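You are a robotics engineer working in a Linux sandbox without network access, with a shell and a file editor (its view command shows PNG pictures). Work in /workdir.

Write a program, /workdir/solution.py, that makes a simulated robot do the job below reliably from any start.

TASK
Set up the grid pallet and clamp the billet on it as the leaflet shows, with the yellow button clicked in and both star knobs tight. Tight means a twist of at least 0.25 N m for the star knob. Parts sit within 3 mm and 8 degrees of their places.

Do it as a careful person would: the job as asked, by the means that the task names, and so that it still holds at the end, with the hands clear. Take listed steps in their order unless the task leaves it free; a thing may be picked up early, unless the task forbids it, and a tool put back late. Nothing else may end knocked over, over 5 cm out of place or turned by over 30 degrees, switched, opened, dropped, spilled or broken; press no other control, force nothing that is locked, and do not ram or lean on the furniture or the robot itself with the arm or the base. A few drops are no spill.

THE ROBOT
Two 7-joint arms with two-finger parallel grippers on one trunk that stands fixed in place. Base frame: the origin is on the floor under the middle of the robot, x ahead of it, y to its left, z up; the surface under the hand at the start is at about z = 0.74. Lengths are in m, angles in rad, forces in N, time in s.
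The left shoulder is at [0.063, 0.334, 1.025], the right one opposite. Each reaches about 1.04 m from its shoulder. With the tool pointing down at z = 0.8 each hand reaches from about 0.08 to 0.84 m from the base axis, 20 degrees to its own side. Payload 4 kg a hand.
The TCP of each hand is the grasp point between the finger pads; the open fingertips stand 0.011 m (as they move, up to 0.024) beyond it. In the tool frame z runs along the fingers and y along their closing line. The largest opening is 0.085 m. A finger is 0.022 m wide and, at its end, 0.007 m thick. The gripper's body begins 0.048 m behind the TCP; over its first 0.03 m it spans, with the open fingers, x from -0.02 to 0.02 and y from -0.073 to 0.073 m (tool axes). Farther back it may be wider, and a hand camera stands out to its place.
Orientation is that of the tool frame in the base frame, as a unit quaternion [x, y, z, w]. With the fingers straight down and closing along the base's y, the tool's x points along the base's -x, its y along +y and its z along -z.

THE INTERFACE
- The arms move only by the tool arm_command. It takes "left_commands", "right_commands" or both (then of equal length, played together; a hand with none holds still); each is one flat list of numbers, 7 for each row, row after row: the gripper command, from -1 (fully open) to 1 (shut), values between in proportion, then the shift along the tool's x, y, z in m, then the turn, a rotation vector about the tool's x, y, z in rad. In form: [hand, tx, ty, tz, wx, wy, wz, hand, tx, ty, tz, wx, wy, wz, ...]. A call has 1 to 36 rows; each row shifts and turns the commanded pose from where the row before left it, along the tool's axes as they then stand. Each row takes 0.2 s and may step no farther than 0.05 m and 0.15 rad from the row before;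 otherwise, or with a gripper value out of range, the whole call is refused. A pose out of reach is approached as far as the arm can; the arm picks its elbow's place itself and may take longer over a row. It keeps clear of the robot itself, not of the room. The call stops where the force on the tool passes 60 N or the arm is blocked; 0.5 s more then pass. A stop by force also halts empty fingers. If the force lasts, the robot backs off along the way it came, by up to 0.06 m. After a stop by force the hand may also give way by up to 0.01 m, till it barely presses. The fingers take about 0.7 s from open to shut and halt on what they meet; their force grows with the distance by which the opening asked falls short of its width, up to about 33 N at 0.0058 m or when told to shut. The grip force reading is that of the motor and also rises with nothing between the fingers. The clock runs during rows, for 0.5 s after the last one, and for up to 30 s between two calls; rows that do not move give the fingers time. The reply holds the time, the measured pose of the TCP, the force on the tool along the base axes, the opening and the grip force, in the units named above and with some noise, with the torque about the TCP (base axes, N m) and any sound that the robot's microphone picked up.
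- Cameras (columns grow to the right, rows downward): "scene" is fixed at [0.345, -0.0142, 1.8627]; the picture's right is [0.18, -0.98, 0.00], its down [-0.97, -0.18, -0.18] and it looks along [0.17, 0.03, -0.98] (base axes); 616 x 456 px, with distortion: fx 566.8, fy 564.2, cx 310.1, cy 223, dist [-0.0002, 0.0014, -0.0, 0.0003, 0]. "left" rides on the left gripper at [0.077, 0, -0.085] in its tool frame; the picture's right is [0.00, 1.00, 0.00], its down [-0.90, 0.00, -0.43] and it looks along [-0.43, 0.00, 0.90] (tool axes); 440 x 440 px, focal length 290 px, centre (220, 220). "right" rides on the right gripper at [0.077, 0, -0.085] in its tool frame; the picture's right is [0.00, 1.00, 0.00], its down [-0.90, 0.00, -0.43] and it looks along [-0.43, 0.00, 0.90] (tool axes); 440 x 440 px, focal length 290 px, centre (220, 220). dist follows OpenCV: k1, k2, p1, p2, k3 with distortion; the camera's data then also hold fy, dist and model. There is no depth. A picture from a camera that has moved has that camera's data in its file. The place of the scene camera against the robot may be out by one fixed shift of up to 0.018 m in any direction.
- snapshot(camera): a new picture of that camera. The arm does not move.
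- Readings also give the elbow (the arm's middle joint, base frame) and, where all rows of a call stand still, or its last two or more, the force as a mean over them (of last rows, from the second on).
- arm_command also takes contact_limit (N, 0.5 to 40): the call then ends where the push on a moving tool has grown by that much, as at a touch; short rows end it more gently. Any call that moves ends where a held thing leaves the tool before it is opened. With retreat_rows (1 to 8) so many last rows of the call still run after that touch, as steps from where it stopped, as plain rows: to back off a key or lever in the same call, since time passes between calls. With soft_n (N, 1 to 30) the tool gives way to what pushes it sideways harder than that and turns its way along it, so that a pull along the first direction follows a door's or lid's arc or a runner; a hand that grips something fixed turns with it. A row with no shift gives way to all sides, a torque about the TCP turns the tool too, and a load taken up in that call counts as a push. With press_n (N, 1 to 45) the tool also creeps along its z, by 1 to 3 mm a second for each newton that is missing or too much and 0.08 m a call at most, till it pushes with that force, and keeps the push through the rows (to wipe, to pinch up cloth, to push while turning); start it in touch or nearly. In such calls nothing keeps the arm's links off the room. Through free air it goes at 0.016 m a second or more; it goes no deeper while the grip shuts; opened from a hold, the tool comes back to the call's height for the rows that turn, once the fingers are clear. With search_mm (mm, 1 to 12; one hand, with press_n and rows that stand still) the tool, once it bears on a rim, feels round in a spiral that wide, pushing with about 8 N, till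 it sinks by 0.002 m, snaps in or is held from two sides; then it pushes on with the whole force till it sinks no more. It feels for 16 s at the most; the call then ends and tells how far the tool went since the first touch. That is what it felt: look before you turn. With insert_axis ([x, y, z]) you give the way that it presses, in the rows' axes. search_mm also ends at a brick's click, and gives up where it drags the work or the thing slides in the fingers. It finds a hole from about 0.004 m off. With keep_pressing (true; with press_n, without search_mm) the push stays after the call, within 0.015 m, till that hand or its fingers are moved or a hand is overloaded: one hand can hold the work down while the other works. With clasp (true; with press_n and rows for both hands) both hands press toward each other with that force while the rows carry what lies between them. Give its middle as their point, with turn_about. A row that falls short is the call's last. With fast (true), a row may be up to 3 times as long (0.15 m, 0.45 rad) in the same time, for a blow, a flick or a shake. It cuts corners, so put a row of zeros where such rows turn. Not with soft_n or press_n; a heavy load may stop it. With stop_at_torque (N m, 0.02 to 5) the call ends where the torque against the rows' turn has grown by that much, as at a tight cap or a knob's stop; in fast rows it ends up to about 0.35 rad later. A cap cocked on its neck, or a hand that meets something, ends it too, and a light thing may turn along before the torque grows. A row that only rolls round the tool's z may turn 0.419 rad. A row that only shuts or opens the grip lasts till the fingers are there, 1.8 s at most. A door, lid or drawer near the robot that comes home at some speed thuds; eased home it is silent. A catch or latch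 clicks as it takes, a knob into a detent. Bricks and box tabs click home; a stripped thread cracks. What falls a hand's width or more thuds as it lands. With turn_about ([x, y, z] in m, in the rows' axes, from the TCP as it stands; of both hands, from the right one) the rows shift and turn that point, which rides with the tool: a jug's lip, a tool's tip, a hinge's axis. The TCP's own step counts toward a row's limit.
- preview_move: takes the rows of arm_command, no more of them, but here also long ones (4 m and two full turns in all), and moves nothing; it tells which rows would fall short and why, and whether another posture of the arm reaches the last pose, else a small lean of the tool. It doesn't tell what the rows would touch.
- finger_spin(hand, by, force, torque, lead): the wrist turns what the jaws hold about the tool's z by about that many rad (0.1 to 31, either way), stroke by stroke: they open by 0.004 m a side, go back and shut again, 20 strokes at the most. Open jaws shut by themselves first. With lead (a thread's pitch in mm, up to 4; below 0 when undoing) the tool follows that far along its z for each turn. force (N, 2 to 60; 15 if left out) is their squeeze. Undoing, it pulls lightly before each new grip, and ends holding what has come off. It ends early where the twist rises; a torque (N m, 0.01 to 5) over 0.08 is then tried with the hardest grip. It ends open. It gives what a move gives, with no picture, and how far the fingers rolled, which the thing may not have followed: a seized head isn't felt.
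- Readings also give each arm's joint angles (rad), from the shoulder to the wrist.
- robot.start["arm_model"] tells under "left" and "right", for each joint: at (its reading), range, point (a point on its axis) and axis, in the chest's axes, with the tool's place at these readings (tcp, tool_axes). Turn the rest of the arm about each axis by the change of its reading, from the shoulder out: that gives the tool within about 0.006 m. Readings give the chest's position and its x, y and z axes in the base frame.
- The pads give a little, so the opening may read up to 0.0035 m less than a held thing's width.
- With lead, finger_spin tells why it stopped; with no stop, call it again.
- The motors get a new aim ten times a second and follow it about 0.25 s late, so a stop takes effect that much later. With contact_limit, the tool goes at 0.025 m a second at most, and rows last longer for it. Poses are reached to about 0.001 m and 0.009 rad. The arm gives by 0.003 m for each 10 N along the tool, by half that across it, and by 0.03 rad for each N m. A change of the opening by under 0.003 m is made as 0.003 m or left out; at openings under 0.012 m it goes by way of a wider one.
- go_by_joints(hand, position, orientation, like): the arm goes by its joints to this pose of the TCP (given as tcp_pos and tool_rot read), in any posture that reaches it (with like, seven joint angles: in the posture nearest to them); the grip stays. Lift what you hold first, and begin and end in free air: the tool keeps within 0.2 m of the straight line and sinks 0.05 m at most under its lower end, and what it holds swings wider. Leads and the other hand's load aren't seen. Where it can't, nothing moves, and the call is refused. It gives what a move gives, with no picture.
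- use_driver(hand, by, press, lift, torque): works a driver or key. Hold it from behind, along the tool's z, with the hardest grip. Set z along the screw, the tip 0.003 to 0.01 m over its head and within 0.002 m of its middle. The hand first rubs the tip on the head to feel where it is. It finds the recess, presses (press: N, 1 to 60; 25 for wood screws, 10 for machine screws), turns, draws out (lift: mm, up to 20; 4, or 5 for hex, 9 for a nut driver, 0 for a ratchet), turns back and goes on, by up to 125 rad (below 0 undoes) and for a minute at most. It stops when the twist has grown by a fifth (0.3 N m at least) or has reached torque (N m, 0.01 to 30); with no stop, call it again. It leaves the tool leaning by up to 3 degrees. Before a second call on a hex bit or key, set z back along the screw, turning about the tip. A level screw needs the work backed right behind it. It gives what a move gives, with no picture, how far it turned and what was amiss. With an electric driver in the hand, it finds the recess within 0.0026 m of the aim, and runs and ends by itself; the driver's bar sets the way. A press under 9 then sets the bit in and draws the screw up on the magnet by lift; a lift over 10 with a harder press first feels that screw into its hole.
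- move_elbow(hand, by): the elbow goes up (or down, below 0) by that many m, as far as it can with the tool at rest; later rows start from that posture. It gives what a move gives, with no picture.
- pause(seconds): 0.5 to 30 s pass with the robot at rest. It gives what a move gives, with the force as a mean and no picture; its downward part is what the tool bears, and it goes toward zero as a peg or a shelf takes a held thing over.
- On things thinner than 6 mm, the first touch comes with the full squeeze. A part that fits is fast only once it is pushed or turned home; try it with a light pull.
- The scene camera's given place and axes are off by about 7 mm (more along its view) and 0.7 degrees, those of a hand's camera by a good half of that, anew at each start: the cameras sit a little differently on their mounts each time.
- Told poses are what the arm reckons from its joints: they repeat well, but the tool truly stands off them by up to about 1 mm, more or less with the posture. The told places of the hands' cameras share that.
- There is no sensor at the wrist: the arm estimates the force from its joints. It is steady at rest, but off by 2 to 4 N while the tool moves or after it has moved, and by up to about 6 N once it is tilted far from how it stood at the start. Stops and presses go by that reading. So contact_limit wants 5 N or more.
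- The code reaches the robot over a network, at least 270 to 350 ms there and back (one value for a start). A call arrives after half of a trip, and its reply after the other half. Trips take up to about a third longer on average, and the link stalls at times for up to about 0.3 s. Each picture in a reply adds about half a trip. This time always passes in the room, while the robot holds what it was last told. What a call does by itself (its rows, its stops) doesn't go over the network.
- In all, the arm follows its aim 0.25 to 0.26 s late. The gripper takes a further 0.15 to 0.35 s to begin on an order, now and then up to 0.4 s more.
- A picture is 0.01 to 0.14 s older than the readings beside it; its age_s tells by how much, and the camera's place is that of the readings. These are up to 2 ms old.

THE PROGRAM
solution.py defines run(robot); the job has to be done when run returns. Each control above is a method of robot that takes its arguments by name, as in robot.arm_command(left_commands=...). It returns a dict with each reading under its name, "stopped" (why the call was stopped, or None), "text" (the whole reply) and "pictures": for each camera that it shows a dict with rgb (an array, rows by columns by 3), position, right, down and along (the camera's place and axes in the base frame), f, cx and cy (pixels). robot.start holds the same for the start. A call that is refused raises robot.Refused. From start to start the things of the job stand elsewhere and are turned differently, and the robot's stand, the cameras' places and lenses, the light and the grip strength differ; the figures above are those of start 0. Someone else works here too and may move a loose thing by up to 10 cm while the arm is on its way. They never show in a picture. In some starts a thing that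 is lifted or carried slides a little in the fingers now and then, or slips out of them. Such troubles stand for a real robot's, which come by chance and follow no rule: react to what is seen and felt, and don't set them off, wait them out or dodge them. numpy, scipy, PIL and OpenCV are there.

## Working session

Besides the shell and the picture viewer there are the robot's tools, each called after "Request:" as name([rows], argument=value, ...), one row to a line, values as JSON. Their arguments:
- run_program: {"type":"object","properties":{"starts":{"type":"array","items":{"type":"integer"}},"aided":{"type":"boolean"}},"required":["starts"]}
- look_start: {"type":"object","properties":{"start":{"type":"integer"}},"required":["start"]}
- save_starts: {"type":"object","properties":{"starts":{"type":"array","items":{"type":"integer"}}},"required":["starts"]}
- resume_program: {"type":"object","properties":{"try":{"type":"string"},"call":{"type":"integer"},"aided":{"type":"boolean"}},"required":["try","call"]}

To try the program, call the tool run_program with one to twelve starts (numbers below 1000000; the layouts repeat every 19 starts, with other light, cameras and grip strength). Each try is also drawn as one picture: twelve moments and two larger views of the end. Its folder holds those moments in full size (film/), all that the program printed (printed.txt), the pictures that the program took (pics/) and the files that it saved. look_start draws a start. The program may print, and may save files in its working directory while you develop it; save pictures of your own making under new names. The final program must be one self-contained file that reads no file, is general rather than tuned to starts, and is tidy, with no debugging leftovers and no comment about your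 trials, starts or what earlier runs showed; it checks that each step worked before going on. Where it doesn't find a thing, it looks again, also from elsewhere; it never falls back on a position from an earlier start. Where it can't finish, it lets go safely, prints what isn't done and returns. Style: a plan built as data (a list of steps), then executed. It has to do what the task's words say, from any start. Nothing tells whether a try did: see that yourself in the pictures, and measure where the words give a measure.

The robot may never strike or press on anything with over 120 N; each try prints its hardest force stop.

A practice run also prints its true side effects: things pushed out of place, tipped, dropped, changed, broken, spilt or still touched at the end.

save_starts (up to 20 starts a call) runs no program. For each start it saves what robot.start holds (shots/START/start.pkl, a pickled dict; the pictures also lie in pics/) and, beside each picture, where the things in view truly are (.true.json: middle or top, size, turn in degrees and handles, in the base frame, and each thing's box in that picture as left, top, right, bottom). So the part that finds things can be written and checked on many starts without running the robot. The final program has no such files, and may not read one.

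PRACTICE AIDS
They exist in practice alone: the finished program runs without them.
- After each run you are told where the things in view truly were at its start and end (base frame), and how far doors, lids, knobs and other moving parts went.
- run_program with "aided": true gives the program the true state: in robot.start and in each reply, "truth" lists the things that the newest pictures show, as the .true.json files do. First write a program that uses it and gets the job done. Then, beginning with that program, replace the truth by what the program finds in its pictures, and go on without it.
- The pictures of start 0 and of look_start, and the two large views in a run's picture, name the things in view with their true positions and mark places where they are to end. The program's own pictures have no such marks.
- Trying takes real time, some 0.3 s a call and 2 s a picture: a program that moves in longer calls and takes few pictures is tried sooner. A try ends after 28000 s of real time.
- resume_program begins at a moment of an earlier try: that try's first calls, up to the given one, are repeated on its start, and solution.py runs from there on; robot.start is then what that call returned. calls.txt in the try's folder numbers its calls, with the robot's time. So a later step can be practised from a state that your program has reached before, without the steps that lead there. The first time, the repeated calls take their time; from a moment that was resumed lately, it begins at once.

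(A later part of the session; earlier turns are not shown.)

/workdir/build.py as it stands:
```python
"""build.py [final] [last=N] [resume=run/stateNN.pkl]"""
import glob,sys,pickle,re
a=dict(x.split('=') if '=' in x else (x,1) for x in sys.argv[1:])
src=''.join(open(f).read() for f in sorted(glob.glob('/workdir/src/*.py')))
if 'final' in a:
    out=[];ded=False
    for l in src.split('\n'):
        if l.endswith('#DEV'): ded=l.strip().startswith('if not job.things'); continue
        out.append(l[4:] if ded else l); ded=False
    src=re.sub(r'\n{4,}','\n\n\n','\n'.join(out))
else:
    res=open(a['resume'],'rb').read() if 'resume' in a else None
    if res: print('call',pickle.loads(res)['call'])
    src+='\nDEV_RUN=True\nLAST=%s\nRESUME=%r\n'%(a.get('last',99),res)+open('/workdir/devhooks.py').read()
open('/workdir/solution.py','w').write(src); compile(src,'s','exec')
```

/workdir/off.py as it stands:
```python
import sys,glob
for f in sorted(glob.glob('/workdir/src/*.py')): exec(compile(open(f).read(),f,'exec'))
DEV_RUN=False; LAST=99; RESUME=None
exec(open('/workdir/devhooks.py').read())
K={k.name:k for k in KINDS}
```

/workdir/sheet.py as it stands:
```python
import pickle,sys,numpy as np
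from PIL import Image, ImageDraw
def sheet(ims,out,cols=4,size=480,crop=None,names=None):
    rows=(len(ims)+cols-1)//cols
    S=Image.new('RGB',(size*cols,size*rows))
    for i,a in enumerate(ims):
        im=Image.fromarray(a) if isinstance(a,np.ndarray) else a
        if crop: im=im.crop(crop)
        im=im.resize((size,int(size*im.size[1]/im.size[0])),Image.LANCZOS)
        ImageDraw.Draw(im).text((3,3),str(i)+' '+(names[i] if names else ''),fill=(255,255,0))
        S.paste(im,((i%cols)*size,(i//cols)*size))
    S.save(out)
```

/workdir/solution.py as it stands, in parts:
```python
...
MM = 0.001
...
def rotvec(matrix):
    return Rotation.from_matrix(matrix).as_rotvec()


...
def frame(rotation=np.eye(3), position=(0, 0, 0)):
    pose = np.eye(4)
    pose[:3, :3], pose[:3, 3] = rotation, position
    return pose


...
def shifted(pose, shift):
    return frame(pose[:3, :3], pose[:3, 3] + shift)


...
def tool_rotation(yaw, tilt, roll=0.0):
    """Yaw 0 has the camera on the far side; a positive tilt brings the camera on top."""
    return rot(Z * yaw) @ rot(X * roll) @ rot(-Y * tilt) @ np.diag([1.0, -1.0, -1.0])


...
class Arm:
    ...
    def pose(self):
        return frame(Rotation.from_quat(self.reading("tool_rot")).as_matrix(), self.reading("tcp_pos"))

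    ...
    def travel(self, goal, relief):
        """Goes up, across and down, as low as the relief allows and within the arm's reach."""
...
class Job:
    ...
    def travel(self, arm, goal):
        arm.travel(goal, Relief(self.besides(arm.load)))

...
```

View /workdir/v/a.png

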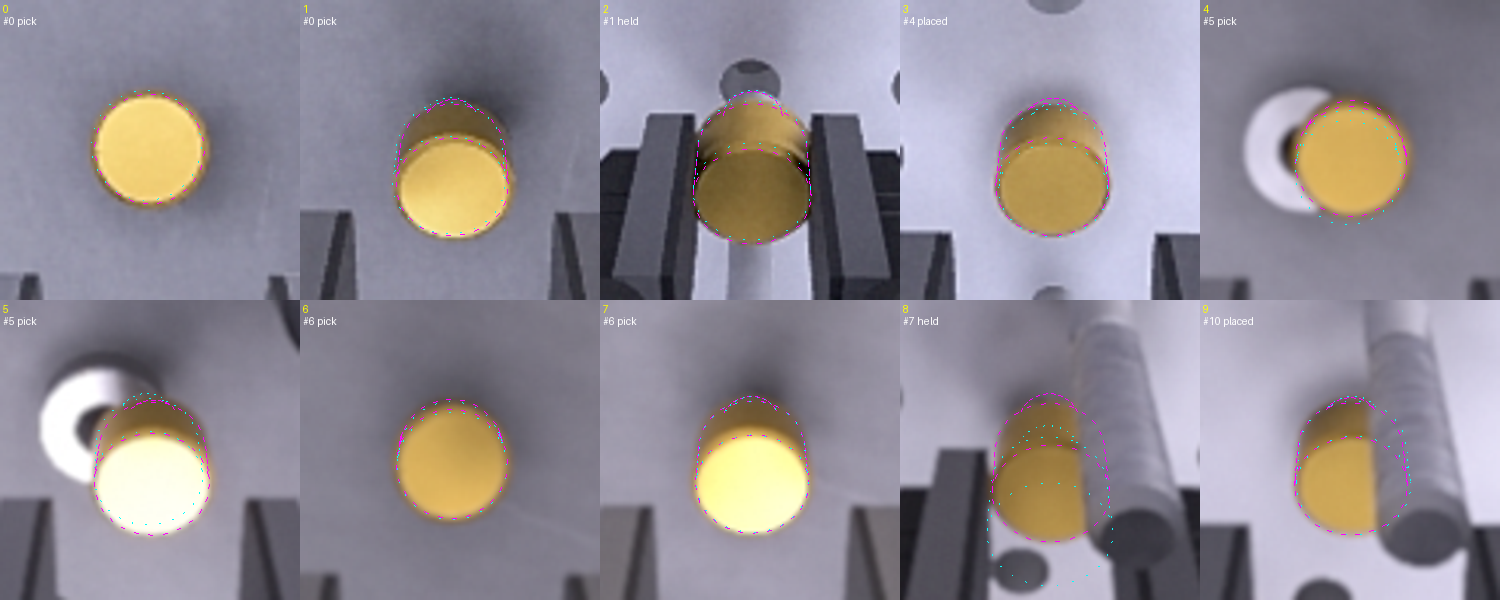

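```bash
cd /workdir; sed -n '/STEP 1/,/STEP 2/p' runs/011_start1/log.txt | sed 's/[a-z]* joints allow.*//' | tail -n 32| cut -c1-230; sed -n '/STEP 0/,/STEP 1/p' runs/011_start3/log.txt | sed 's/[a-z]* joints allow.*//' | tail -n 14| cut -c1-230; sed -n '85,100p' runs/011_start1/calls.txt | cut -c1-200
```

```text
elbow [-0.143  0.246 -0.567  1.641  0.173  1.206 -0.347]
travel 39 1.991 0.000
   c77 t191 r n19  err [ 1.2 -0.8  0.4] [ 2 -3  2] F [ 2. -1. -1.] w25.2 q [ 1.1  0.6  0.1  1.8 -0.3  0.5  0.7] 
travel 5 0.266 0.000
   c79 t193 r n2  err [-0.5 -0.2 -0.9] [-7  2 -4] F [ 0. -1.  2.] w25.2 q [ 1.   0.8  0.2  1.5 -0.2  0.9  0.5] 
 fit#5 pick rest pad s0.64 d [2.4 1.1 7.1] r [-3.   1.4  2. ]
MISHAP the rest pad lies otherwise than it seemed
HOP c80 rest pad E3 right last cost 4.2 from [ 0.649 -0.075  0.751] [20.  0. -0.] to [ 0.503 -0.099  0.765] [-80.   0.   0.] w17
travel 21 1.709 0.071
   c81 t199 r n15  err [1.5 0.6 1. ] [ 6 -4  4] F [ 2. -1.  2.] w25.2 q [ 0.4  0.8  0.1  1.4 -0.1  0.7  0.2] 
travel 5 0.250 0.000
   c83 t202 r n2  err [-1.5 -0.3 -2.3] [ 2  2 -2] F [-0. -2. -1.] w25.2 q [ 0.4  1.   0.1  1.  -0.1  1.1  0.1] 
 fit#6 pick rest pad s0.74 d [0.5 0.2 1.1] r [ 0.  -0.   0.5]
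   c85 t203 r n1  err [-0.2  0.1  0.8] [ 1  1 -2] F [1. 0. 1.] w25.2 q [ 0.4  1.   0.1  1.  -0.1  1.1  0.1] 
   c86 t204 r n1  err [-0.3 -0.  -0.7] [ 1  3 -2] F [ 0. -0.  2.] w25.2 q [ 0.4  1.   0.1  1.  -0.1  1.1  0.1] 
   c87 t206 r n3 {'contact_limit': 7} err [0.3 0.1 0.1] [-4 -2  3] F [ 1. -0.  2.] w25.2 q [ 0.4  1.1  0.1  1.  -0.1  1.1  0.1] 
   c88 t207 r n1  err [0.1 0.1 0.1] [0 0 0] F [ 1. -0.  2.] w17.5 q [ 0.4  1.1  0.1  1.  -0.1  1.1  0.1] 
   c89 t208 r n3  err [-0.3  0.1  0.2] [0 0 0] F [ 1. -3. -1.] w17.5 q [ 0.4  1.   0.1  1.  -0.1  1.1  0.1] 
travel 27 2.204 0.077
   c90 t213 r n19  err [ 0.4  0.  -0.3] [ 0 -2  4] F [0. 1. 1.] w17.5 q [ 0.7  0.7 -0.3  1.6  0.2  0.8  1.7] 
 fit#7 held rest pad s0.43 d [0.3 0.2 9.6] r [0.  1.3 0. ]
 fit#8 pallet pallet s0.89 d [-1.1  0.5 -0.1] r [ 0.1  0.1 -0.2]
   c92 t215 r n1  err [ 0.  -0.8 -2. ] [-19  -5   2] F [ 0. -2.  1.] w0.0 q [ 0.6  0.7 -0.3  1.6  0.3  0.8  1.7] 
   c93 t216 r n1  err [0.5 0.5 0.3] [0 0 2] F [ 0. -2. -0.] w0.0 q [ 0.6  0.7 -0.3  1.6  0.3  0.8  1.6] 
   c94 t217 r n1  err [-0.2  0.   0.2] [ 2 -1  2] F [ 1. -1. -1.] w0.0 q [ 0.6  0.7 -0.3  1.6  0.3  0.8  1.6] 
   c95 t219 r n8 {'contact_limit': 6} err [-0.6 -0.3 -0.2] [ 0  0 -8] F [-1. -1.  1.] w0.0 q [ 0.6  0.7 -0.3  1.7  0.3  0.8  1.6] 
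seated at [-0.571 -0.254 -1.222]
   c96 t221 r n1  err [-0.1 -0.1 -0.1] [0 0 0] F [-1. -1.  1.] w25.9 q [ 0.6  0.7 -0.3  1.7  0.3  0.8  1.6] 
   c97 t222 r n2  err [ 0.6 -0.3  0.5] [0 0 0] F [-1. -0. -0.] w25.9 q [ 0.6  0.7 -0.3  1.6  0.3  0.8  1.6] 
 fit#9 pallet pallet s0.91 d [-0.   0.  -0.1] r [0. 0. 0.]
 fit#10 placed rest pad s0.66 d [ 0.1  1.3 -2.1] r [-0.1 -0.  -0.5]
STEP 2 call 98 real 283
   c67 t191 r n23  err [-0.5 -0.2 -0.1] [-3  1  0] F [-0.  1. -2.] w18.0 q [ 1.   0.8 -0.8  1.6  0.6  0.8  0.6] 
 fit#2 held rest pad s0.38 d [-0.1  0.3 -0.1] r [0.  0.4 0. ]
 fit#3 pallet pallet s0.94 d [-0.3 -0.  -0.6] r [-0.1 -0.1  0. ]
   c69 t193 r n1  err [-0.4 -0.2 -0.6] [0 3 0] F [-1.  2. -0.] w18.0 q [ 1.   0.8 -0.8  1.6  0.6  0.8  0.6] 
   c70 t194 r n1  err [ 0.7  0.4 -0.3] [0 3 0] F [-1.  0. -0.] w18.0 q [ 1.   0.8 -0.8  1.6  0.6  0.8  0.6] 
   c71 t195 r n1  err [-0.1 -0.1  0.6] [2 2 1] F [-1.  0. -1.] w18.0 q [ 1.   0.8 -0.8  1.6  0.6  0.8  0.6] 
   c72 t197 r n8 {'contact_limit': 6} err [-0.2 -0.5 10.4] [ 5 -5 -1] F [-1.  0. -0.] w18.0 q [ 1.   0.8 -0.7  1.7  0.6  0.8  0.6] 
   c73 t203 r n3 {'press_n': 8, 'search_mm': 4} err [ -1.8   2.6 -10.9] [-6  2  4] F [ 0.  1. -1.] w18.0 q [ 1.   0.9 -0.7  1.7  0.6  0.8  0.6] 
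seated at [-2.026  2.076 -1.498]
   c74 t205 r n1  err [-0.1  0.   0. ] [0 0 0] F [-1.  1. -1.] w25.2 q [ 1.   0.9 -0.7  1.7  0.6  0.8  0.6] 
   c75 t206 r n3  err [-0.1  0.4 -0.1] [0 0 0] F [-1.  1. -1.] w25.2 q [ 1.   0.8 -0.8  1.6  0.5  0.8  0.6] 
 fit#4 pallet pallet s0.95 d [ 0.  -0.1 -0.1] r [-0.  0. -0.]
 fit#5 placed rest pad s0.64 d [ 1.  -0.8  3.1] r [ 0.   0.  -1.5]
STEP 1 call 76 real 270
85 203.2 s arm_command
86 204.1 s arm_command
87 205.7 s arm_command
88 207.1 s arm_command
89 208.4 s arm_command
90 213.3 s arm_command
91 213.6 s snapshot
92 214.8 s arm_command
93 215.8 s arm_command
94 216.8 s arm_command
95 219.2 s arm_command
96 220.8 s arm_command
97 221.9 s arm_command
98 222.2 s snapshot
99 228.9 s arm_command
100 232.4 s arm_command
```

```bash
cd /workdir; export OMP_NUM_THREADS=1 OPENBLAS_NUM_THREADS=1; python3 fv.py 011_start3 0 1 2 3 5 011_start2 1 6 11; grep -h "held\|pick" runs/011_start[24]/log.txt; grep -h "w0.0\|MISHAP" runs/011_start[24]/log.txt | cut -c1-150
```

```text
 fit#0 pick rest pad s0.77 d [ 0.9 -0.1 -0.6] r [-0.2 -0.  -0.7]
 fit#1 held rest pad s0.42 d [-0.5 -0.2 -1.4] r [-0.   0.4  0. ]
 fit#5 pick rest pad s0.75 d [ 1.   0.2 -1.1] r [-0.1  0.1  0.5]
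 fit#6 held rest pad s0.25 d [ 0.1 -0.2  4.3] r [-0.   0.1  0. ]
 fit#10 pick rest pad s0.76 d [-0.2  0.4  0.1] r [-0.1 -0.1 -0.6]
 fit#11 held rest pad s0.67 d [0.  0.5 0.4] r [ 0.   1.5 -0. ]
 fit#0 pick rest pad s0.74 d [-0.8 -0.3 -3.4] r [ 0.1  0.1 -0.1]
 fit#1 held rest pad s0.39 d [-0.3 -0.1 -1. ] r [-0.   0.3  0. ]
 fit#5 pick rest pad s0.74 d [-0.1  0.1 -0.2] r [-0.1 -0.1  0.4]
 fit#6 held rest pad s0.31 d [ 0.   0.2 -0.8] r [ 0.  -0.5  0. ]
 fit#10 pick rest pad s0.74 d [-0.9 -0.1 -3.3] r [-0.1  0.   1.5]
 fit#11 held rest pad s0.52 d [ 0.2 -0.4 -1.1] r [-0.1 -0.1 -0. ]
```

View /workdir/v/a.png

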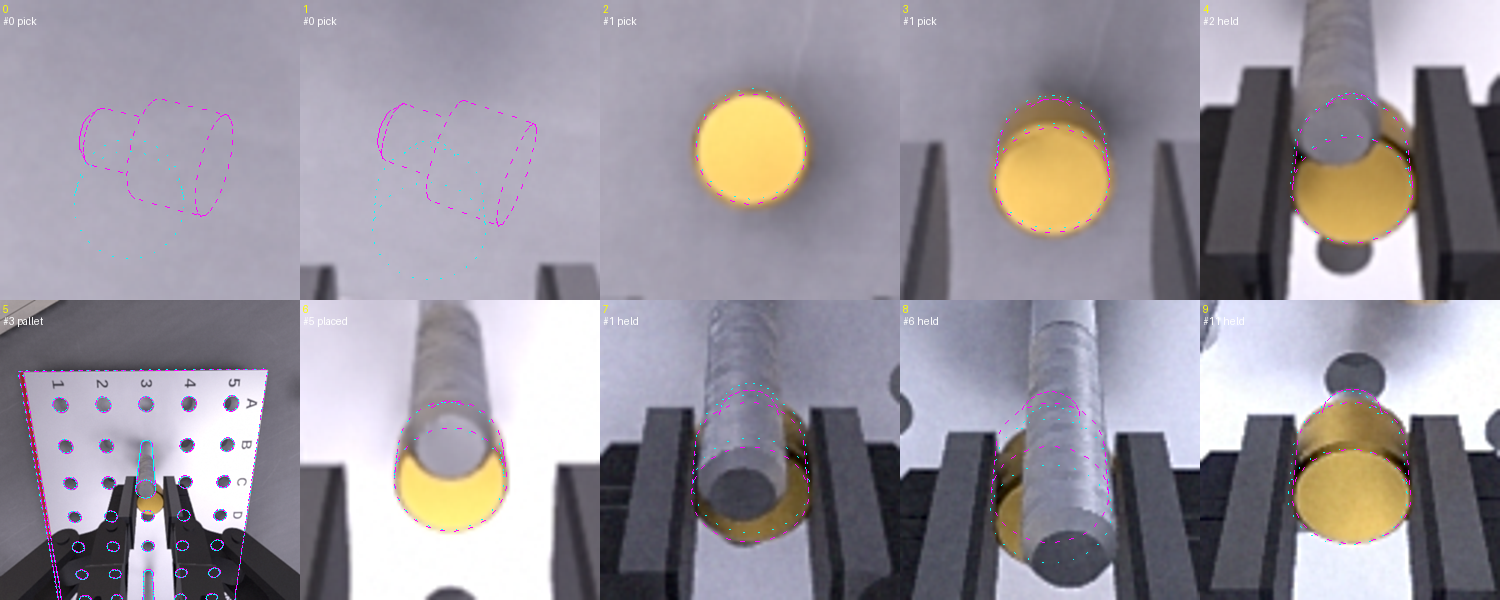

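```bash
cd /workdir; python3 build.py; cat >> solution.py <<'E'

def run(robot):
    job=Job(robot); arm=job.arms['right']
    for P,yaw,tilt in (((0.55,-0.3,0.92),0.3,0.0),((0.6,0.0,0.92),-0.8,0.4)):
        job.travel(arm,frame(tool_rotation(yaw,tilt),P)); G=frame(tool_rotation(yaw,tilt),P)
        C=[G.copy()]
        def mv(d,n=1,still=0,**o):
            rows=[-1,*(np.array(d)*MM/n@C[0][:3,:3]),0,0,0]*n+[-1,0,0,0,0,0,0]*still
            arm.reply=robot.arm_command(right_commands=[float(x) for x in rows],**o); C[0]=shifted(C[0],np.array(d)*MM); return e()
        def e(): return '(%.1f %.1f %.1f|%d %d %d)'%(*((arm.pose-C[0])[:3,3]*1000),*np.round(rotvec(arm.pose[:3,:3]@C[0][:3,:3].T)*1000))
        def pause(s=0.5): arm.reply=robot.pause(seconds=s); return e()
        print('arrive',e(),*[pause() for _ in range(5)],pause(3),pause(3))
        print('down20',mv((0,0,-20)),*[pause() for _ in range(4)])
        print('zero rows',*[mv((0,0,0)) for _ in range(4)])
        print('x+.5',*[mv((.5,0,0)) for _ in range(5)])
        print('x-.5',*[mv((-.5,0,0)) for _ in range(5)])
        print('y+-1 still',*[mv((0,s,0),still=3) for s in (1,1,-1,-1,1,-1)])
        print('guarded',*[mv((0,0,s),n=2,contact_limit=6) for s in (-4,-4,-4,-4,-4,-4)])
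        print('upslow',mv((0,0,24),n=8),mv((0,0,-14),n=7,contact_limit=6),mv((0,0,14),n=2,still=3),mv((0,0,-14),n=7,contact_limit=6))
E
```

```text
(no output)
```

Request:
run_program(starts=[0])

```text
start 0: the program ran to its end; ended at 134 s after 87 calls; force stops 0; side effects: none; picture: runs/012_start0/film.png
truly, at the start (base frame, m): grid pallet middle [0.57, 0.009, 0.788], turned -105.0 degrees; rest pad middle [0.444, 0.309, 0.751], turned -152.0 degrees; rest pad middle [0.385, 0.203, 0.751], turned 70.0 degrees; rest pad middle [0.391, 0.249, 0.751], turned -21.0 degrees; rest pad middle [0.393, 0.394, 0.751], turned 76.0 degrees; stop pin middle [0.581, -0.217, 0.76], turned 178.0 degrees; stop pin middle [0.719, -0.412, 0.76], turned 161.0 degrees; stop pin middle [0.582, -0.419, 0.76], turned -60.0 degrees; heel post middle [0.463, 0.148, 0.749], turned 9.0 degrees; heel post middle [0.46, 0.418, 0.764], turned -143.0 degrees; aluminium billet middle [0.403, -0.045, 0.752], turned -93.0 degrees; side jaw middle [0.363, -0.151, 0.755], turned 7.0 degrees; strap clamp middle [0.661, 0.434, 0.747], turned 143.0 degrees; thick washer middle [0.381, 0.06, 0.744], turned 60.0 degrees; strap clamp middle [0.567, 0.435, 0.747], turned -175.0 degrees; thick washer middle [0.46, 0.182, 0.744], turned 54.0 degrees
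truly, at the end (base frame, m): grid pallet middle [0.57, 0.009, 0.788], turned -105.0 degrees; rest pad middle [0.444, 0.309, 0.751], turned -152.0 degrees; rest pad middle [0.385, 0.203, 0.751], turned 70.0 degrees; rest pad middle [0.391, 0.249, 0.751], turned -21.0 degrees; rest pad middle [0.393, 0.394, 0.751], turned 76.0 degrees; stop pin middle [0.581, -0.217, 0.76], turned 178.0 degrees; stop pin middle [0.719, -0.412, 0.76], turned 161.0 degrees; stop pin middle [0.582, -0.419, 0.76], turned -60.0 degrees; heel post middle [0.463, 0.148, 0.749], turned 9.0 degrees; heel post middle [0.46, 0.418, 0.764], turned -143.0 degrees; aluminium billet middle [0.403, -0.045, 0.752], turned -93.0 degrees; side jaw middle [0.363, -0.151, 0.755], turned 7.0 degrees; strap clamp middle [0.661, 0.434, 0.747], turned 143.0 degrees; strap clamp middle [0.567, 0.435, 0.747], turned -175.0 degrees; thick washer middle [0.46, 0.182, 0.744], turned 54.0 degrees; star knob middle [0.802, -0.284, 0.751], turned 90.0 degrees
arrive (-0.2 -0.1 -0.3|6 3 -5) (-0.2 -0.1 -0.4|4 3 -1) (-0.2 -0.1 -0.4|4 3 -1) (-0.2 -0.1 -0.4|4 3 -1) (-0.2 -0.1 -0.4|4 3 -1) (-0.2 -0.1 -0.4|4 3 -1) (-0.2 -0.1 -0.4|4 3 -1) (-0.2 -0.1 -0.4|4 3 -1)
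down20 (-0.1 0.1 -0.2|4 3 -1) (-0.1 0.1 -0.1|4 3 -1) (-0.2 0.2 -0.1|4 3 -1) (-0.2 0.1 -0.1|4 3 -1) (-0.2 0.1 -0.1|4 3 -1)
zero rows (-0.1 0.1 -0.1|4 3 -1) (-0.1 0.1 -0.1|4 3 -1) (-0.1 0.1 -0.1|4 3 -1) (-0.2 0.2 -0.1|4 3 -1)
x+.5 (0.0 0.5 0.0|4 3 -1) (-0.6 0.4 -0.1|4 3 -1) (0.1 0.5 0.2|4 3 -1) (-0.5 0.5 -0.1|4 3 -1) (-1.0 0.5 -0.1|4 3 -1)
x-.5 (-0.5 0.5 -0.1|4 3 -1) (0.0 0.5 -0.1|4 3 -1) (-0.4 0.4 -0.1|4 3 -1) (0.1 0.4 -0.1|4 3 -1) (-0.2 0.4 -0.3|4 3 -1)
y+-1 still (-0.5 0.2 -0.2|4 3 -1) (-0.7 0.0 -0.2|4 3 -1) (-0.5 0.3 -0.1|4 3 -1) (-0.5 0.0 0.0|4 3 -1) (-0.5 0.3 0.1|4 3 -1) (-0.5 0.2 0.1|4 3 -1)
guarded (-0.2 0.3 -0.4|4 3 -1) (-0.3 0.4 -0.2|4 3 -1) (0.1 0.3 -0.1|4 3 -1) (0.0 0.4 -0.4|4 3 -1) (-0.8 0.4 -0.7|4 3 -1) (-0.4 0.1 -0.3|4 3 -1)
upslow (-0.3 0.2 0.1|4 3 -1) (-0.7 0.2 -1.0|4 3 -1) (-0.4 0.2 0.0|4 3 -1) (-0.3 0.3 -0.7|4 3 -1)
arrive (0.7 0.2 0.2|-6 -6 1) (0.4 0.2 -0.2|-3 -3 3) (0.4 0.2 -0.3|-5 -2 5) (0.4 0.2 -0.3|-5 -2 5) (0.4 0.2 -0.3|-5 -2 5) (0.4 0.2 -0.3|-5 -2 5) (0.4 0.2 -0.3|-5 -2 3) (0.4 0.2 -0.3|-3 -3 3)
down20 (-0.1 0.5 0.2|-3 -3 3) (-0.1 0.1 0.1|-3 -3 3) (-0.2 0.1 0.0|-3 -3 3) (-0.2 0.1 0.0|-3 -3 3) (-0.2 0.1 0.0|-3 -3 3)
zero rows (-0.2 0.1 0.0|-3 -3 3) (-0.1 0.1 0.0|-3 -3 3) (-0.1 0.1 0.0|-3 -3 3) (-0.2 0.1 0.0|-3 -3 3)
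x+.5 (0.5 0.3 -0.1|-5 -2 3) (0.0 0.4 -0.2|-3 -3 3) (0.4 0.3 -0.1|-5 -2 3) (-0.1 0.4 -0.1|-3 -3 3) (0.8 -0.1 -0.1|-3 -3 3)
x-.5 (-0.1 0.5 -0.1|-3 -3 3) (0.4 0.4 0.0|-3 -3 3) (0.0 0.3 0.1|-3 -3 3) (0.5 0.1 0.0|-3 -3 3) (-0.1 0.3 -0.1|-4 -4 5)
y+-1 still (-0.2 0.2 -0.1|-5 -2 3) (-0.4 0.3 -0.2|-5 -2 3) (-0.5 0.3 -0.2|-3 -3 3) (-0.1 -0.2 -0.2|-3 -3 3) (-0.2 -0.3 -0.3|-5 -2 3) (-0.2 -0.1 -0.1|-3 -3 3)
guarded (0.0 -0.2 -0.8|-5 -2 3) (0.1 -0.2 -0.5|-5 -2 3) (0.5 -0.4 0.0|-5 -2 3) (0.7 -0.1 0.1|-3 -3 3) (0.0 0.5 -0.1|-5 -2 3) (0.1 0.3 -0.5|-5 -2 3)
upslow (0.0 0.4 0.5|-3 -3 3) (-0.6 -0.2 0.4|-5 -2 5) (-0.2 0.2 0.4|-3 -3 3) (-0.7 0.3 0.7|-5 -2 5)
```

```bash
cd /workdir; ls; wc -l src/*; cat build.py; cat devhooks.py; cat src/a_geom.py src/b_shapes.py src/b_shapes2.py
```

```text
base.py
build.py
cal.py
cal0.npy
cal0.py
data.py
dbg.py
dbg2.py
det.py
dev.py
devhooks.py
dims.py
e1.py
e2.py
e3.py
e4.py
fd.py
fv.py
k0.py
kin.py
m0.py
mounts.pkl
off.py
pics
pl.py
runs
sheet.py
shots
solution.py
src
start0
t1.py
t10.py
t2.py
t3.py
t4.py
t5.py
t6.py
t7.py
t8.py
t9.py
tri.py
v
   92 src/a_geom.py
   89 src/b_shapes.py
   32 src/b_shapes2.py
  184 src/c_view.py
   31 src/c_view2.py
  210 src/c_view3.py
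  102 src/d_reach.py
  158 src/d_route.py
  125 src/e_arm.py
  289 src/f_job.py
 1312 total
"""build.py [final] [last=N] [resume=run/stateNN.pkl]"""
import glob,sys,pickle,re
a=dict(x.split('=') if '=' in x else (x,1) for x in sys.argv[1:])
src=''.join(open(f).read() for f in sorted(glob.glob('/workdir/src/*.py')))
if 'final' in a:
    out=[];ded=False
    for l in src.split('\n'):
        if l.endswith('#DEV'): ded=l.strip().startswith('if not job.things'); continue
        out.append(l[4:] if ded else l); ded=False
    src=re.sub(r'\n{4,}','\n\n\n','\n'.join(out))
else:
    res=open(a['resume'],'rb').read() if 'resume' in a else None
    if res: print('call',pickle.loads(res)['call'])
    src+='\nDEV_RUN=True\nLAST=%s\nRESUME=%r\n'%(a.get('last',99),res)+open('/workdir/devhooks.py').read()
open('/workdir/solution.py','w').write(src); compile(src,'s','exec')

# ---- development hooks
import pickle, time, os, sys
np.set_printoptions(precision=3, suppress=True, linewidth=220)
LOGF = open('log.txt', 'w') if DEV_RUN else sys.stdout
VIEWS, FITS = [], []
def fmt(a):
    if isinstance(a, (float, np.floating)): return '%.3f' % a
    return str(a)
def log(*a):
    if a[0] in ('travel','elbow'): a = ('   c',) + a
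    LOGF.write(' '.join(map(fmt, a)) + '\n'); LOGF.flush()
NCALL = [0]
def log_move(arm, goal, n, options):
    e = arm.pose
    o = {k: v for k, v in options.items() if k != 'insert_axis'}
    txt = arm.reply['text'].split('\n')
    extra = [l for l in txt if not l.startswith(('left_', 'right_', 'time_s', 'chest', 'left joints', 'right joints'))]
    log('   c%d t%.0f' % (NCALL[0], arm.reply['time_s']), arm.hand[0], 'n%d' % n, o or '', 'err', np.round((e - goal)[:3, 3] * 1000, 1), np.round(rotvec(e[:3, :3] @ goal[:3, :3].T) * 1000).astype(int), 'F', arm.reading('force').round(0), 'w%.1f' % (arm.reading('width') * 1000), 'q', arm.joints.round(1), ' | '.join(extra)[:300])
def log_view(arm, view):
    view.index = len(VIEWS); VIEWS.append(dict(hand=arm.hand, opening=float(arm.reading('width')), mount=arm.mount, call=NCALL[0]))
def log_things(things):
    for t in things: log('  ', t.kind.name, t.centre, 'tilt %.0f yaw %.0f s%.2f' % (np.degrees(np.arccos(t.pose[2, 2].clip(-1, 1))), np.degrees(yaw_of(t.pose)), t.support))
def log_fit(label, kind, prior, match, views, axes=np.eye(4)):
    c = kind.shape.centre
    d = (apply(match.pose, c) - apply(prior, c)) @ axes[:3, :3]
    r = rotvec(match.pose[:3, :3] @ prior[:3, :3].T) @ axes[:3, :3]
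    log(' fit#%d' % len(FITS), label, kind.name, 's%.2f' % match.support, 'd', (d * 1000).round(1), 'r', np.degrees(r).round(1))
    FITS.append(dict(label=label, kind=kind.name, prior=prior, pose=match.pose, views=[v.index for v in views], things=pack(JOB[0].things)))
    pickle.dump((VIEWS, FITS), open('fits.pkl', 'wb'))
def log_hop(step, thing, hop):
    log('HOP c%d' % NCALL[0], step.kind.name, step.place, hop.hand, 'last' if hop.last else 'stop', 'cost %.1f' % hop.cost, 'from', thing.centre, np.degrees(tool_angles((hop.source @ hop.grip)[:3, :3])).round(), 'to', hop.target[:3, 3], np.degrees(tool_angles((hop.target @ hop.grip)[:3, :3])).round(), 'w%.0f' % (hop.width * 1000))
def pack(things): return [(t.kind.name, t.pose, t.support, t.placed) for t in things]
def unpack(things): return [Thing({k.name: k for k in KINDS}[n], *r) for n, *r in things]
JOB = []
class Counting:
    def __init__(s, robot): s._r = robot
    def __getattr__(s, name):
        a = getattr(s._r, name)
        if not callable(a) or name == 'Refused': return a
        def f(*args, **kw):
            NCALL[0] += 1
            return a(*args, **kw)
        return f
def dev_begin(job):
    JOB.append(job); job.robot = Counting(job.robot)
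    for arm in job.arms.values(): arm.robot = job.robot
    JOB.append(time.time())
    if RESUME:
        st = pickle.loads(RESUME); job.things = unpack(st['things']); NCALL[0] = st['call']
        for h, arm in job.arms.items(): arm.mount[:] = st['mounts'][h]; arm.grip = st['grips'][h]
        job.robot.pause(seconds=0.5)
        for arm in job.arms.values(): arm.reply = job.robot.pause(seconds=0.5)
        return st['index']
    return 0
def dev_step(job, index, first):
    if index < first or index >= LAST: return False
    log('STEP', index, 'call', NCALL[0], 'real %.0f' % (time.time() - JOB[1]))
    pickle.dump(dict(things=pack(job.things), call=NCALL[0], index=index, mounts={h: a.mount for h, a in job.arms.items()}, grips={h: a.grip for h, a in job.arms.items()}), open('state%02d.pkl' % index, 'wb'))
    return True
def dev_end(job):
    log('END real %.0f' % (time.time() - JOB[1]))
    pickle.dump(dict(things=pack(job.things), mounts={h: a.mount for h, a in job.arms.items()}), open('state99.pkl', 'wb'))
    pickle.dump((VIEWS, FITS), open('fits.pkl', 'wb'))
"""Sets up the grid pallet and clamps the billet on it, as the leaflet shows.

The hand cameras find the parts by fitting their shapes to the pictures. Each
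step of PLAN is then done by one or more pick-and-place hops, which are checked
for reach and clearance beforehand and by a look afterwards.
"""
from dataclasses import dataclass, field
from functools import cache
from itertools import product
from typing import NamedTuple

import cv2
import numpy as np
from scipy.spatial import ConvexHull
from scipy.spatial.transform import Rotation

MM = 0.001
X, Y, Z = np.eye(3)
HANDS = ("left", "right")
TABLE_Z = 0.74


# ---------------------------------------------------------------- geometry

def unit(v):
    return v / np.maximum(np.linalg.norm(v, axis=-1, keepdims=True), 1e-12)


def wrap(angle):
    return (angle + np.pi) % (2 * np.pi) - np.pi


def rot(vector):
    return Rotation.from_rotvec(vector).as_matrix()


def rotvec(matrix):
    return Rotation.from_matrix(matrix).as_rotvec()


def angle_between(a, b):
    return float(np.arccos(np.clip(unit(a) @ unit(b), -1, 1)))


def turn_onto(a, b):
    """The least rotation that takes direction a to direction b."""
    axis = np.cross(a, b)
    if np.linalg.norm(axis) < 1e-9:
        axis = np.cross(a, Y if abs(a[1]) < 0.9 else X)
    return rot(unit(axis) * angle_between(a, b))


def frame(rotation=np.eye(3), position=(0, 0, 0)):
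    pose = np.eye(4)
    pose[:3, :3], pose[:3, 3] = rotation, position
    return pose


def flat(x, y, z, yaw=0.0):
    return frame(rot(Z * yaw), (x, y, z))


def twist(v):
    return frame(rot(v[3:6]), v[:3])


def inv(pose):
    return frame(pose[:3, :3].T, -pose[:3, :3].T @ pose[:3, 3])


def apply(pose, points):
    return points @ pose[:3, :3].T + pose[:3, 3]


def shifted(pose, shift):
    return frame(pose[:3, :3], pose[:3, 3] + shift)


def yaw_of(pose):
    return float(np.arctan2(pose[1, 0], pose[0, 0]))


def tool_rotation(yaw, tilt, roll=0.0):
    """Yaw 0 has the camera on the far side; a positive tilt brings the camera on top."""
    return rot(Z * yaw) @ rot(X * roll) @ rot(-Y * tilt) @ np.diag([1.0, -1.0, -1.0])


def tool_angles(rotation):
    yaw, roll, pitch = Rotation.from_matrix(rotation @ np.diag([1.0, -1.0, -1.0])).as_euler("ZXY")
    return np.array([yaw, -pitch, roll])




# ---------------------------------------------------------------- shapes (in mm)

GREY = 0


class Paint(NamedTuple):
    channel: int            # the picture's channel that shows it
    sign: int               # of that channel's step from outside to inside; 0 for either
    exactness: float = 1.0  # of its edges: glints make them vague
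    sides: float = 1.0      # how well the edges show that don't bound a top face


BLUE, GREEN, RED, YELLOW = (Paint(channel, 1) for channel in range(1, 5))
BLACK, BRIGHT, BRASS = Paint(GREY, -1), Paint(GREY, 1), YELLOW._replace(sides=0.4)
METAL, STEEL = Paint(GREY, 0, sides=0.1), Paint(GREY, 0, exactness=0.2)


def hull_planes(points):
    planes = ConvexHull(points).equations
    return planes[np.unique(planes[:, :3].round(3), axis=0, return_index=True)[1]]


def edge_samples(starts, ends, faces_a, faces_b, paint, spacing):
    """Rows of: point, tangent, the normals of the two faces, length, paint."""
    starts, ends, faces_a, faces_b = (np.reshape(a, (-1, 3)) for a in (starts, ends, faces_a, faces_b))
    lengths = np.linalg.norm(ends - starts, axis=1)
    counts = np.ceil(lengths / (spacing * MM)).astype(int)
    edge = np.repeat(np.arange(len(counts)), counts)
    along = np.concatenate([(np.arange(n) + 0.5) / n for n in counts])[:, None]
    span = (ends - starts)[edge]
    return np.c_[starts[edge] + along * span, unit(span), faces_a[edge], faces_b[edge],
                 (lengths / counts)[edge], np.tile(paint, (len(edge), 1))]


@dataclass
class Solid:
    """A piece of a shape: its edges for the cameras, and a convex core that hides things."""
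    edges: np.ndarray
    corners: np.ndarray
    core: np.ndarray


def loft(rings, paint, spacing=2.5, inset=0.4):
    """The solid through a stack of outlines, which run anticlockwise round the stack's axis."""
    rings = np.asarray(rings, float) * MM
    ahead = np.roll(rings, -1, axis=1)
    sides = unit(np.cross(ahead[1:] - rings[:-1], rings[1:] - ahead[:-1]))
    cap = np.broadcast_to(unit(np.cross(rings[0], ahead[0]).sum(0)), (1, *rings.shape[1:]))
    faces = np.concatenate([-cap, sides, cap])
    edges = np.r_[edge_samples(rings, ahead, faces[:-1], faces[1:], paint, spacing),
                  edge_samples(rings[:-1], rings[1:], np.roll(sides, 1, axis=1), sides, paint, spacing)]
    corners = rings.reshape(-1, 3)
    return Solid(edges, corners, hull_planes(corners) + [0, 0, 0, inset * MM])


def circle(radius, z, x=0.0, y=0.0, count=24):
    angles = np.arange(count) * 2 * np.pi / count
    radius = radius / np.cos(np.pi / count) ** 0.7
    return np.c_[x + radius * np.cos(angles), y + radius * np.sin(angles), np.full(count, z)]


def rod(radius, low, high, paint, chamfers=(0, 0), x=0.0, y=0.0):
    profile = {low + chamfers[0]: radius, high - chamfers[1]: radius,
               low: radius - chamfers[0], high: radius - chamfers[1]}
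    return loft([circle(profile[z], z, x, y) for z in sorted(profile)], paint)


def block(xs, ys, zs, paint=BLACK, spacing=2.5):
    outline = [(xs[0], ys[0]), (xs[1], ys[0]), (xs[1], ys[1]), (xs[0], ys[1])]
    return loft([[(x, y, z) for x, y in outline] for z in zs], paint, spacing)


def hole(radius, z, paint, x=0.0, y=0.0, facing=1, count=12):
    """The rim of a hole in a level face, as edge samples."""
    rim = circle(radius * np.cos(np.pi / count) ** -0.3, z, x, y, count) * MM
    ahead = np.roll(rim, -1, axis=0)
    inward = unit(rim.mean(0) - (rim + ahead) / 2)
    return edge_samples(rim, ahead, facing * Z + 0 * rim, 0.01 * inward - facing * Z, paint, 10)


class Shape:
    def __init__(self, solids, holes=()):
        self.solids = solids
        self.edges = np.concatenate([solid.edges for solid in solids] + list(holes))
        self.corners = np.concatenate([solid.corners for solid in solids])
        self.centre = (self.corners.min(0) + self.corners.max(0)) / 2
        self.radius = np.linalg.norm(self.corners - self.centre, axis=1).max()


FULL_OPENING = 0.085
PIECES_IN_VIEW = 9
BOX_CORNERS = np.array([[x, y, z] for x in (0, 1) for y in (0, 1) for z in (0, 1)])


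def fingertip(opening):
    """How far the fingertips stand beyond the TCP."""
    return np.sqrt(0.0575 ** 2 - (opening / 2 - 0.0057) ** 2) - 0.033


def gripper(opening):
    """The hand as boxes in the tool frame, each by its eight corners, the fingers first."""
    inner, tip = opening / 2 / MM, fingertip(opening) / MM
    crank = 0.8 * (1 - opening / FULL_OPENING) - 0.119
    knuckle = np.array([30.6, -83.5]) + 31.7 * np.array([np.cos(crank), np.sin(crank)])

    def link(a, b, width, thickness):
        along = np.subtract(b, a)
        across = unit(along)[::-1] * [thickness, -thickness]
        return np.c_[(BOX_CORNERS[:, 0] - 0.5) * width,
                     a + BOX_CORNERS[:, 2:] * along + (BOX_CORNERS[:, 1:2] - 0.5) * across]

    finger = [link((inner + 3.75, tip - 38), (inner + 3.75, tip), 22, 7.5),
              link((inner + 19, tip - 50), (inner + 7, tip - 8), 20, 13),
              link((13.2, -77.5), (inner + 10, tip - 40), 39, 12),
              link(knuckle - [0, 6], (inner + 25, tip - 43), 27, 14)]
    rest = [link((0, -78), (0, -48), 40, 56), link((0, -150), (0, -78), 76, 82),
            link((0, -360), (0, -150), 90, 90), link((0, -118), (0, -72), 30, 42) - [41, 0, 0],
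            link((0, -124), (0, -76), 66, 34) + [68, 0, 0]]
    return np.array(finger + [piece * [1, -1, 1] for piece in finger] + rest) * MM
```

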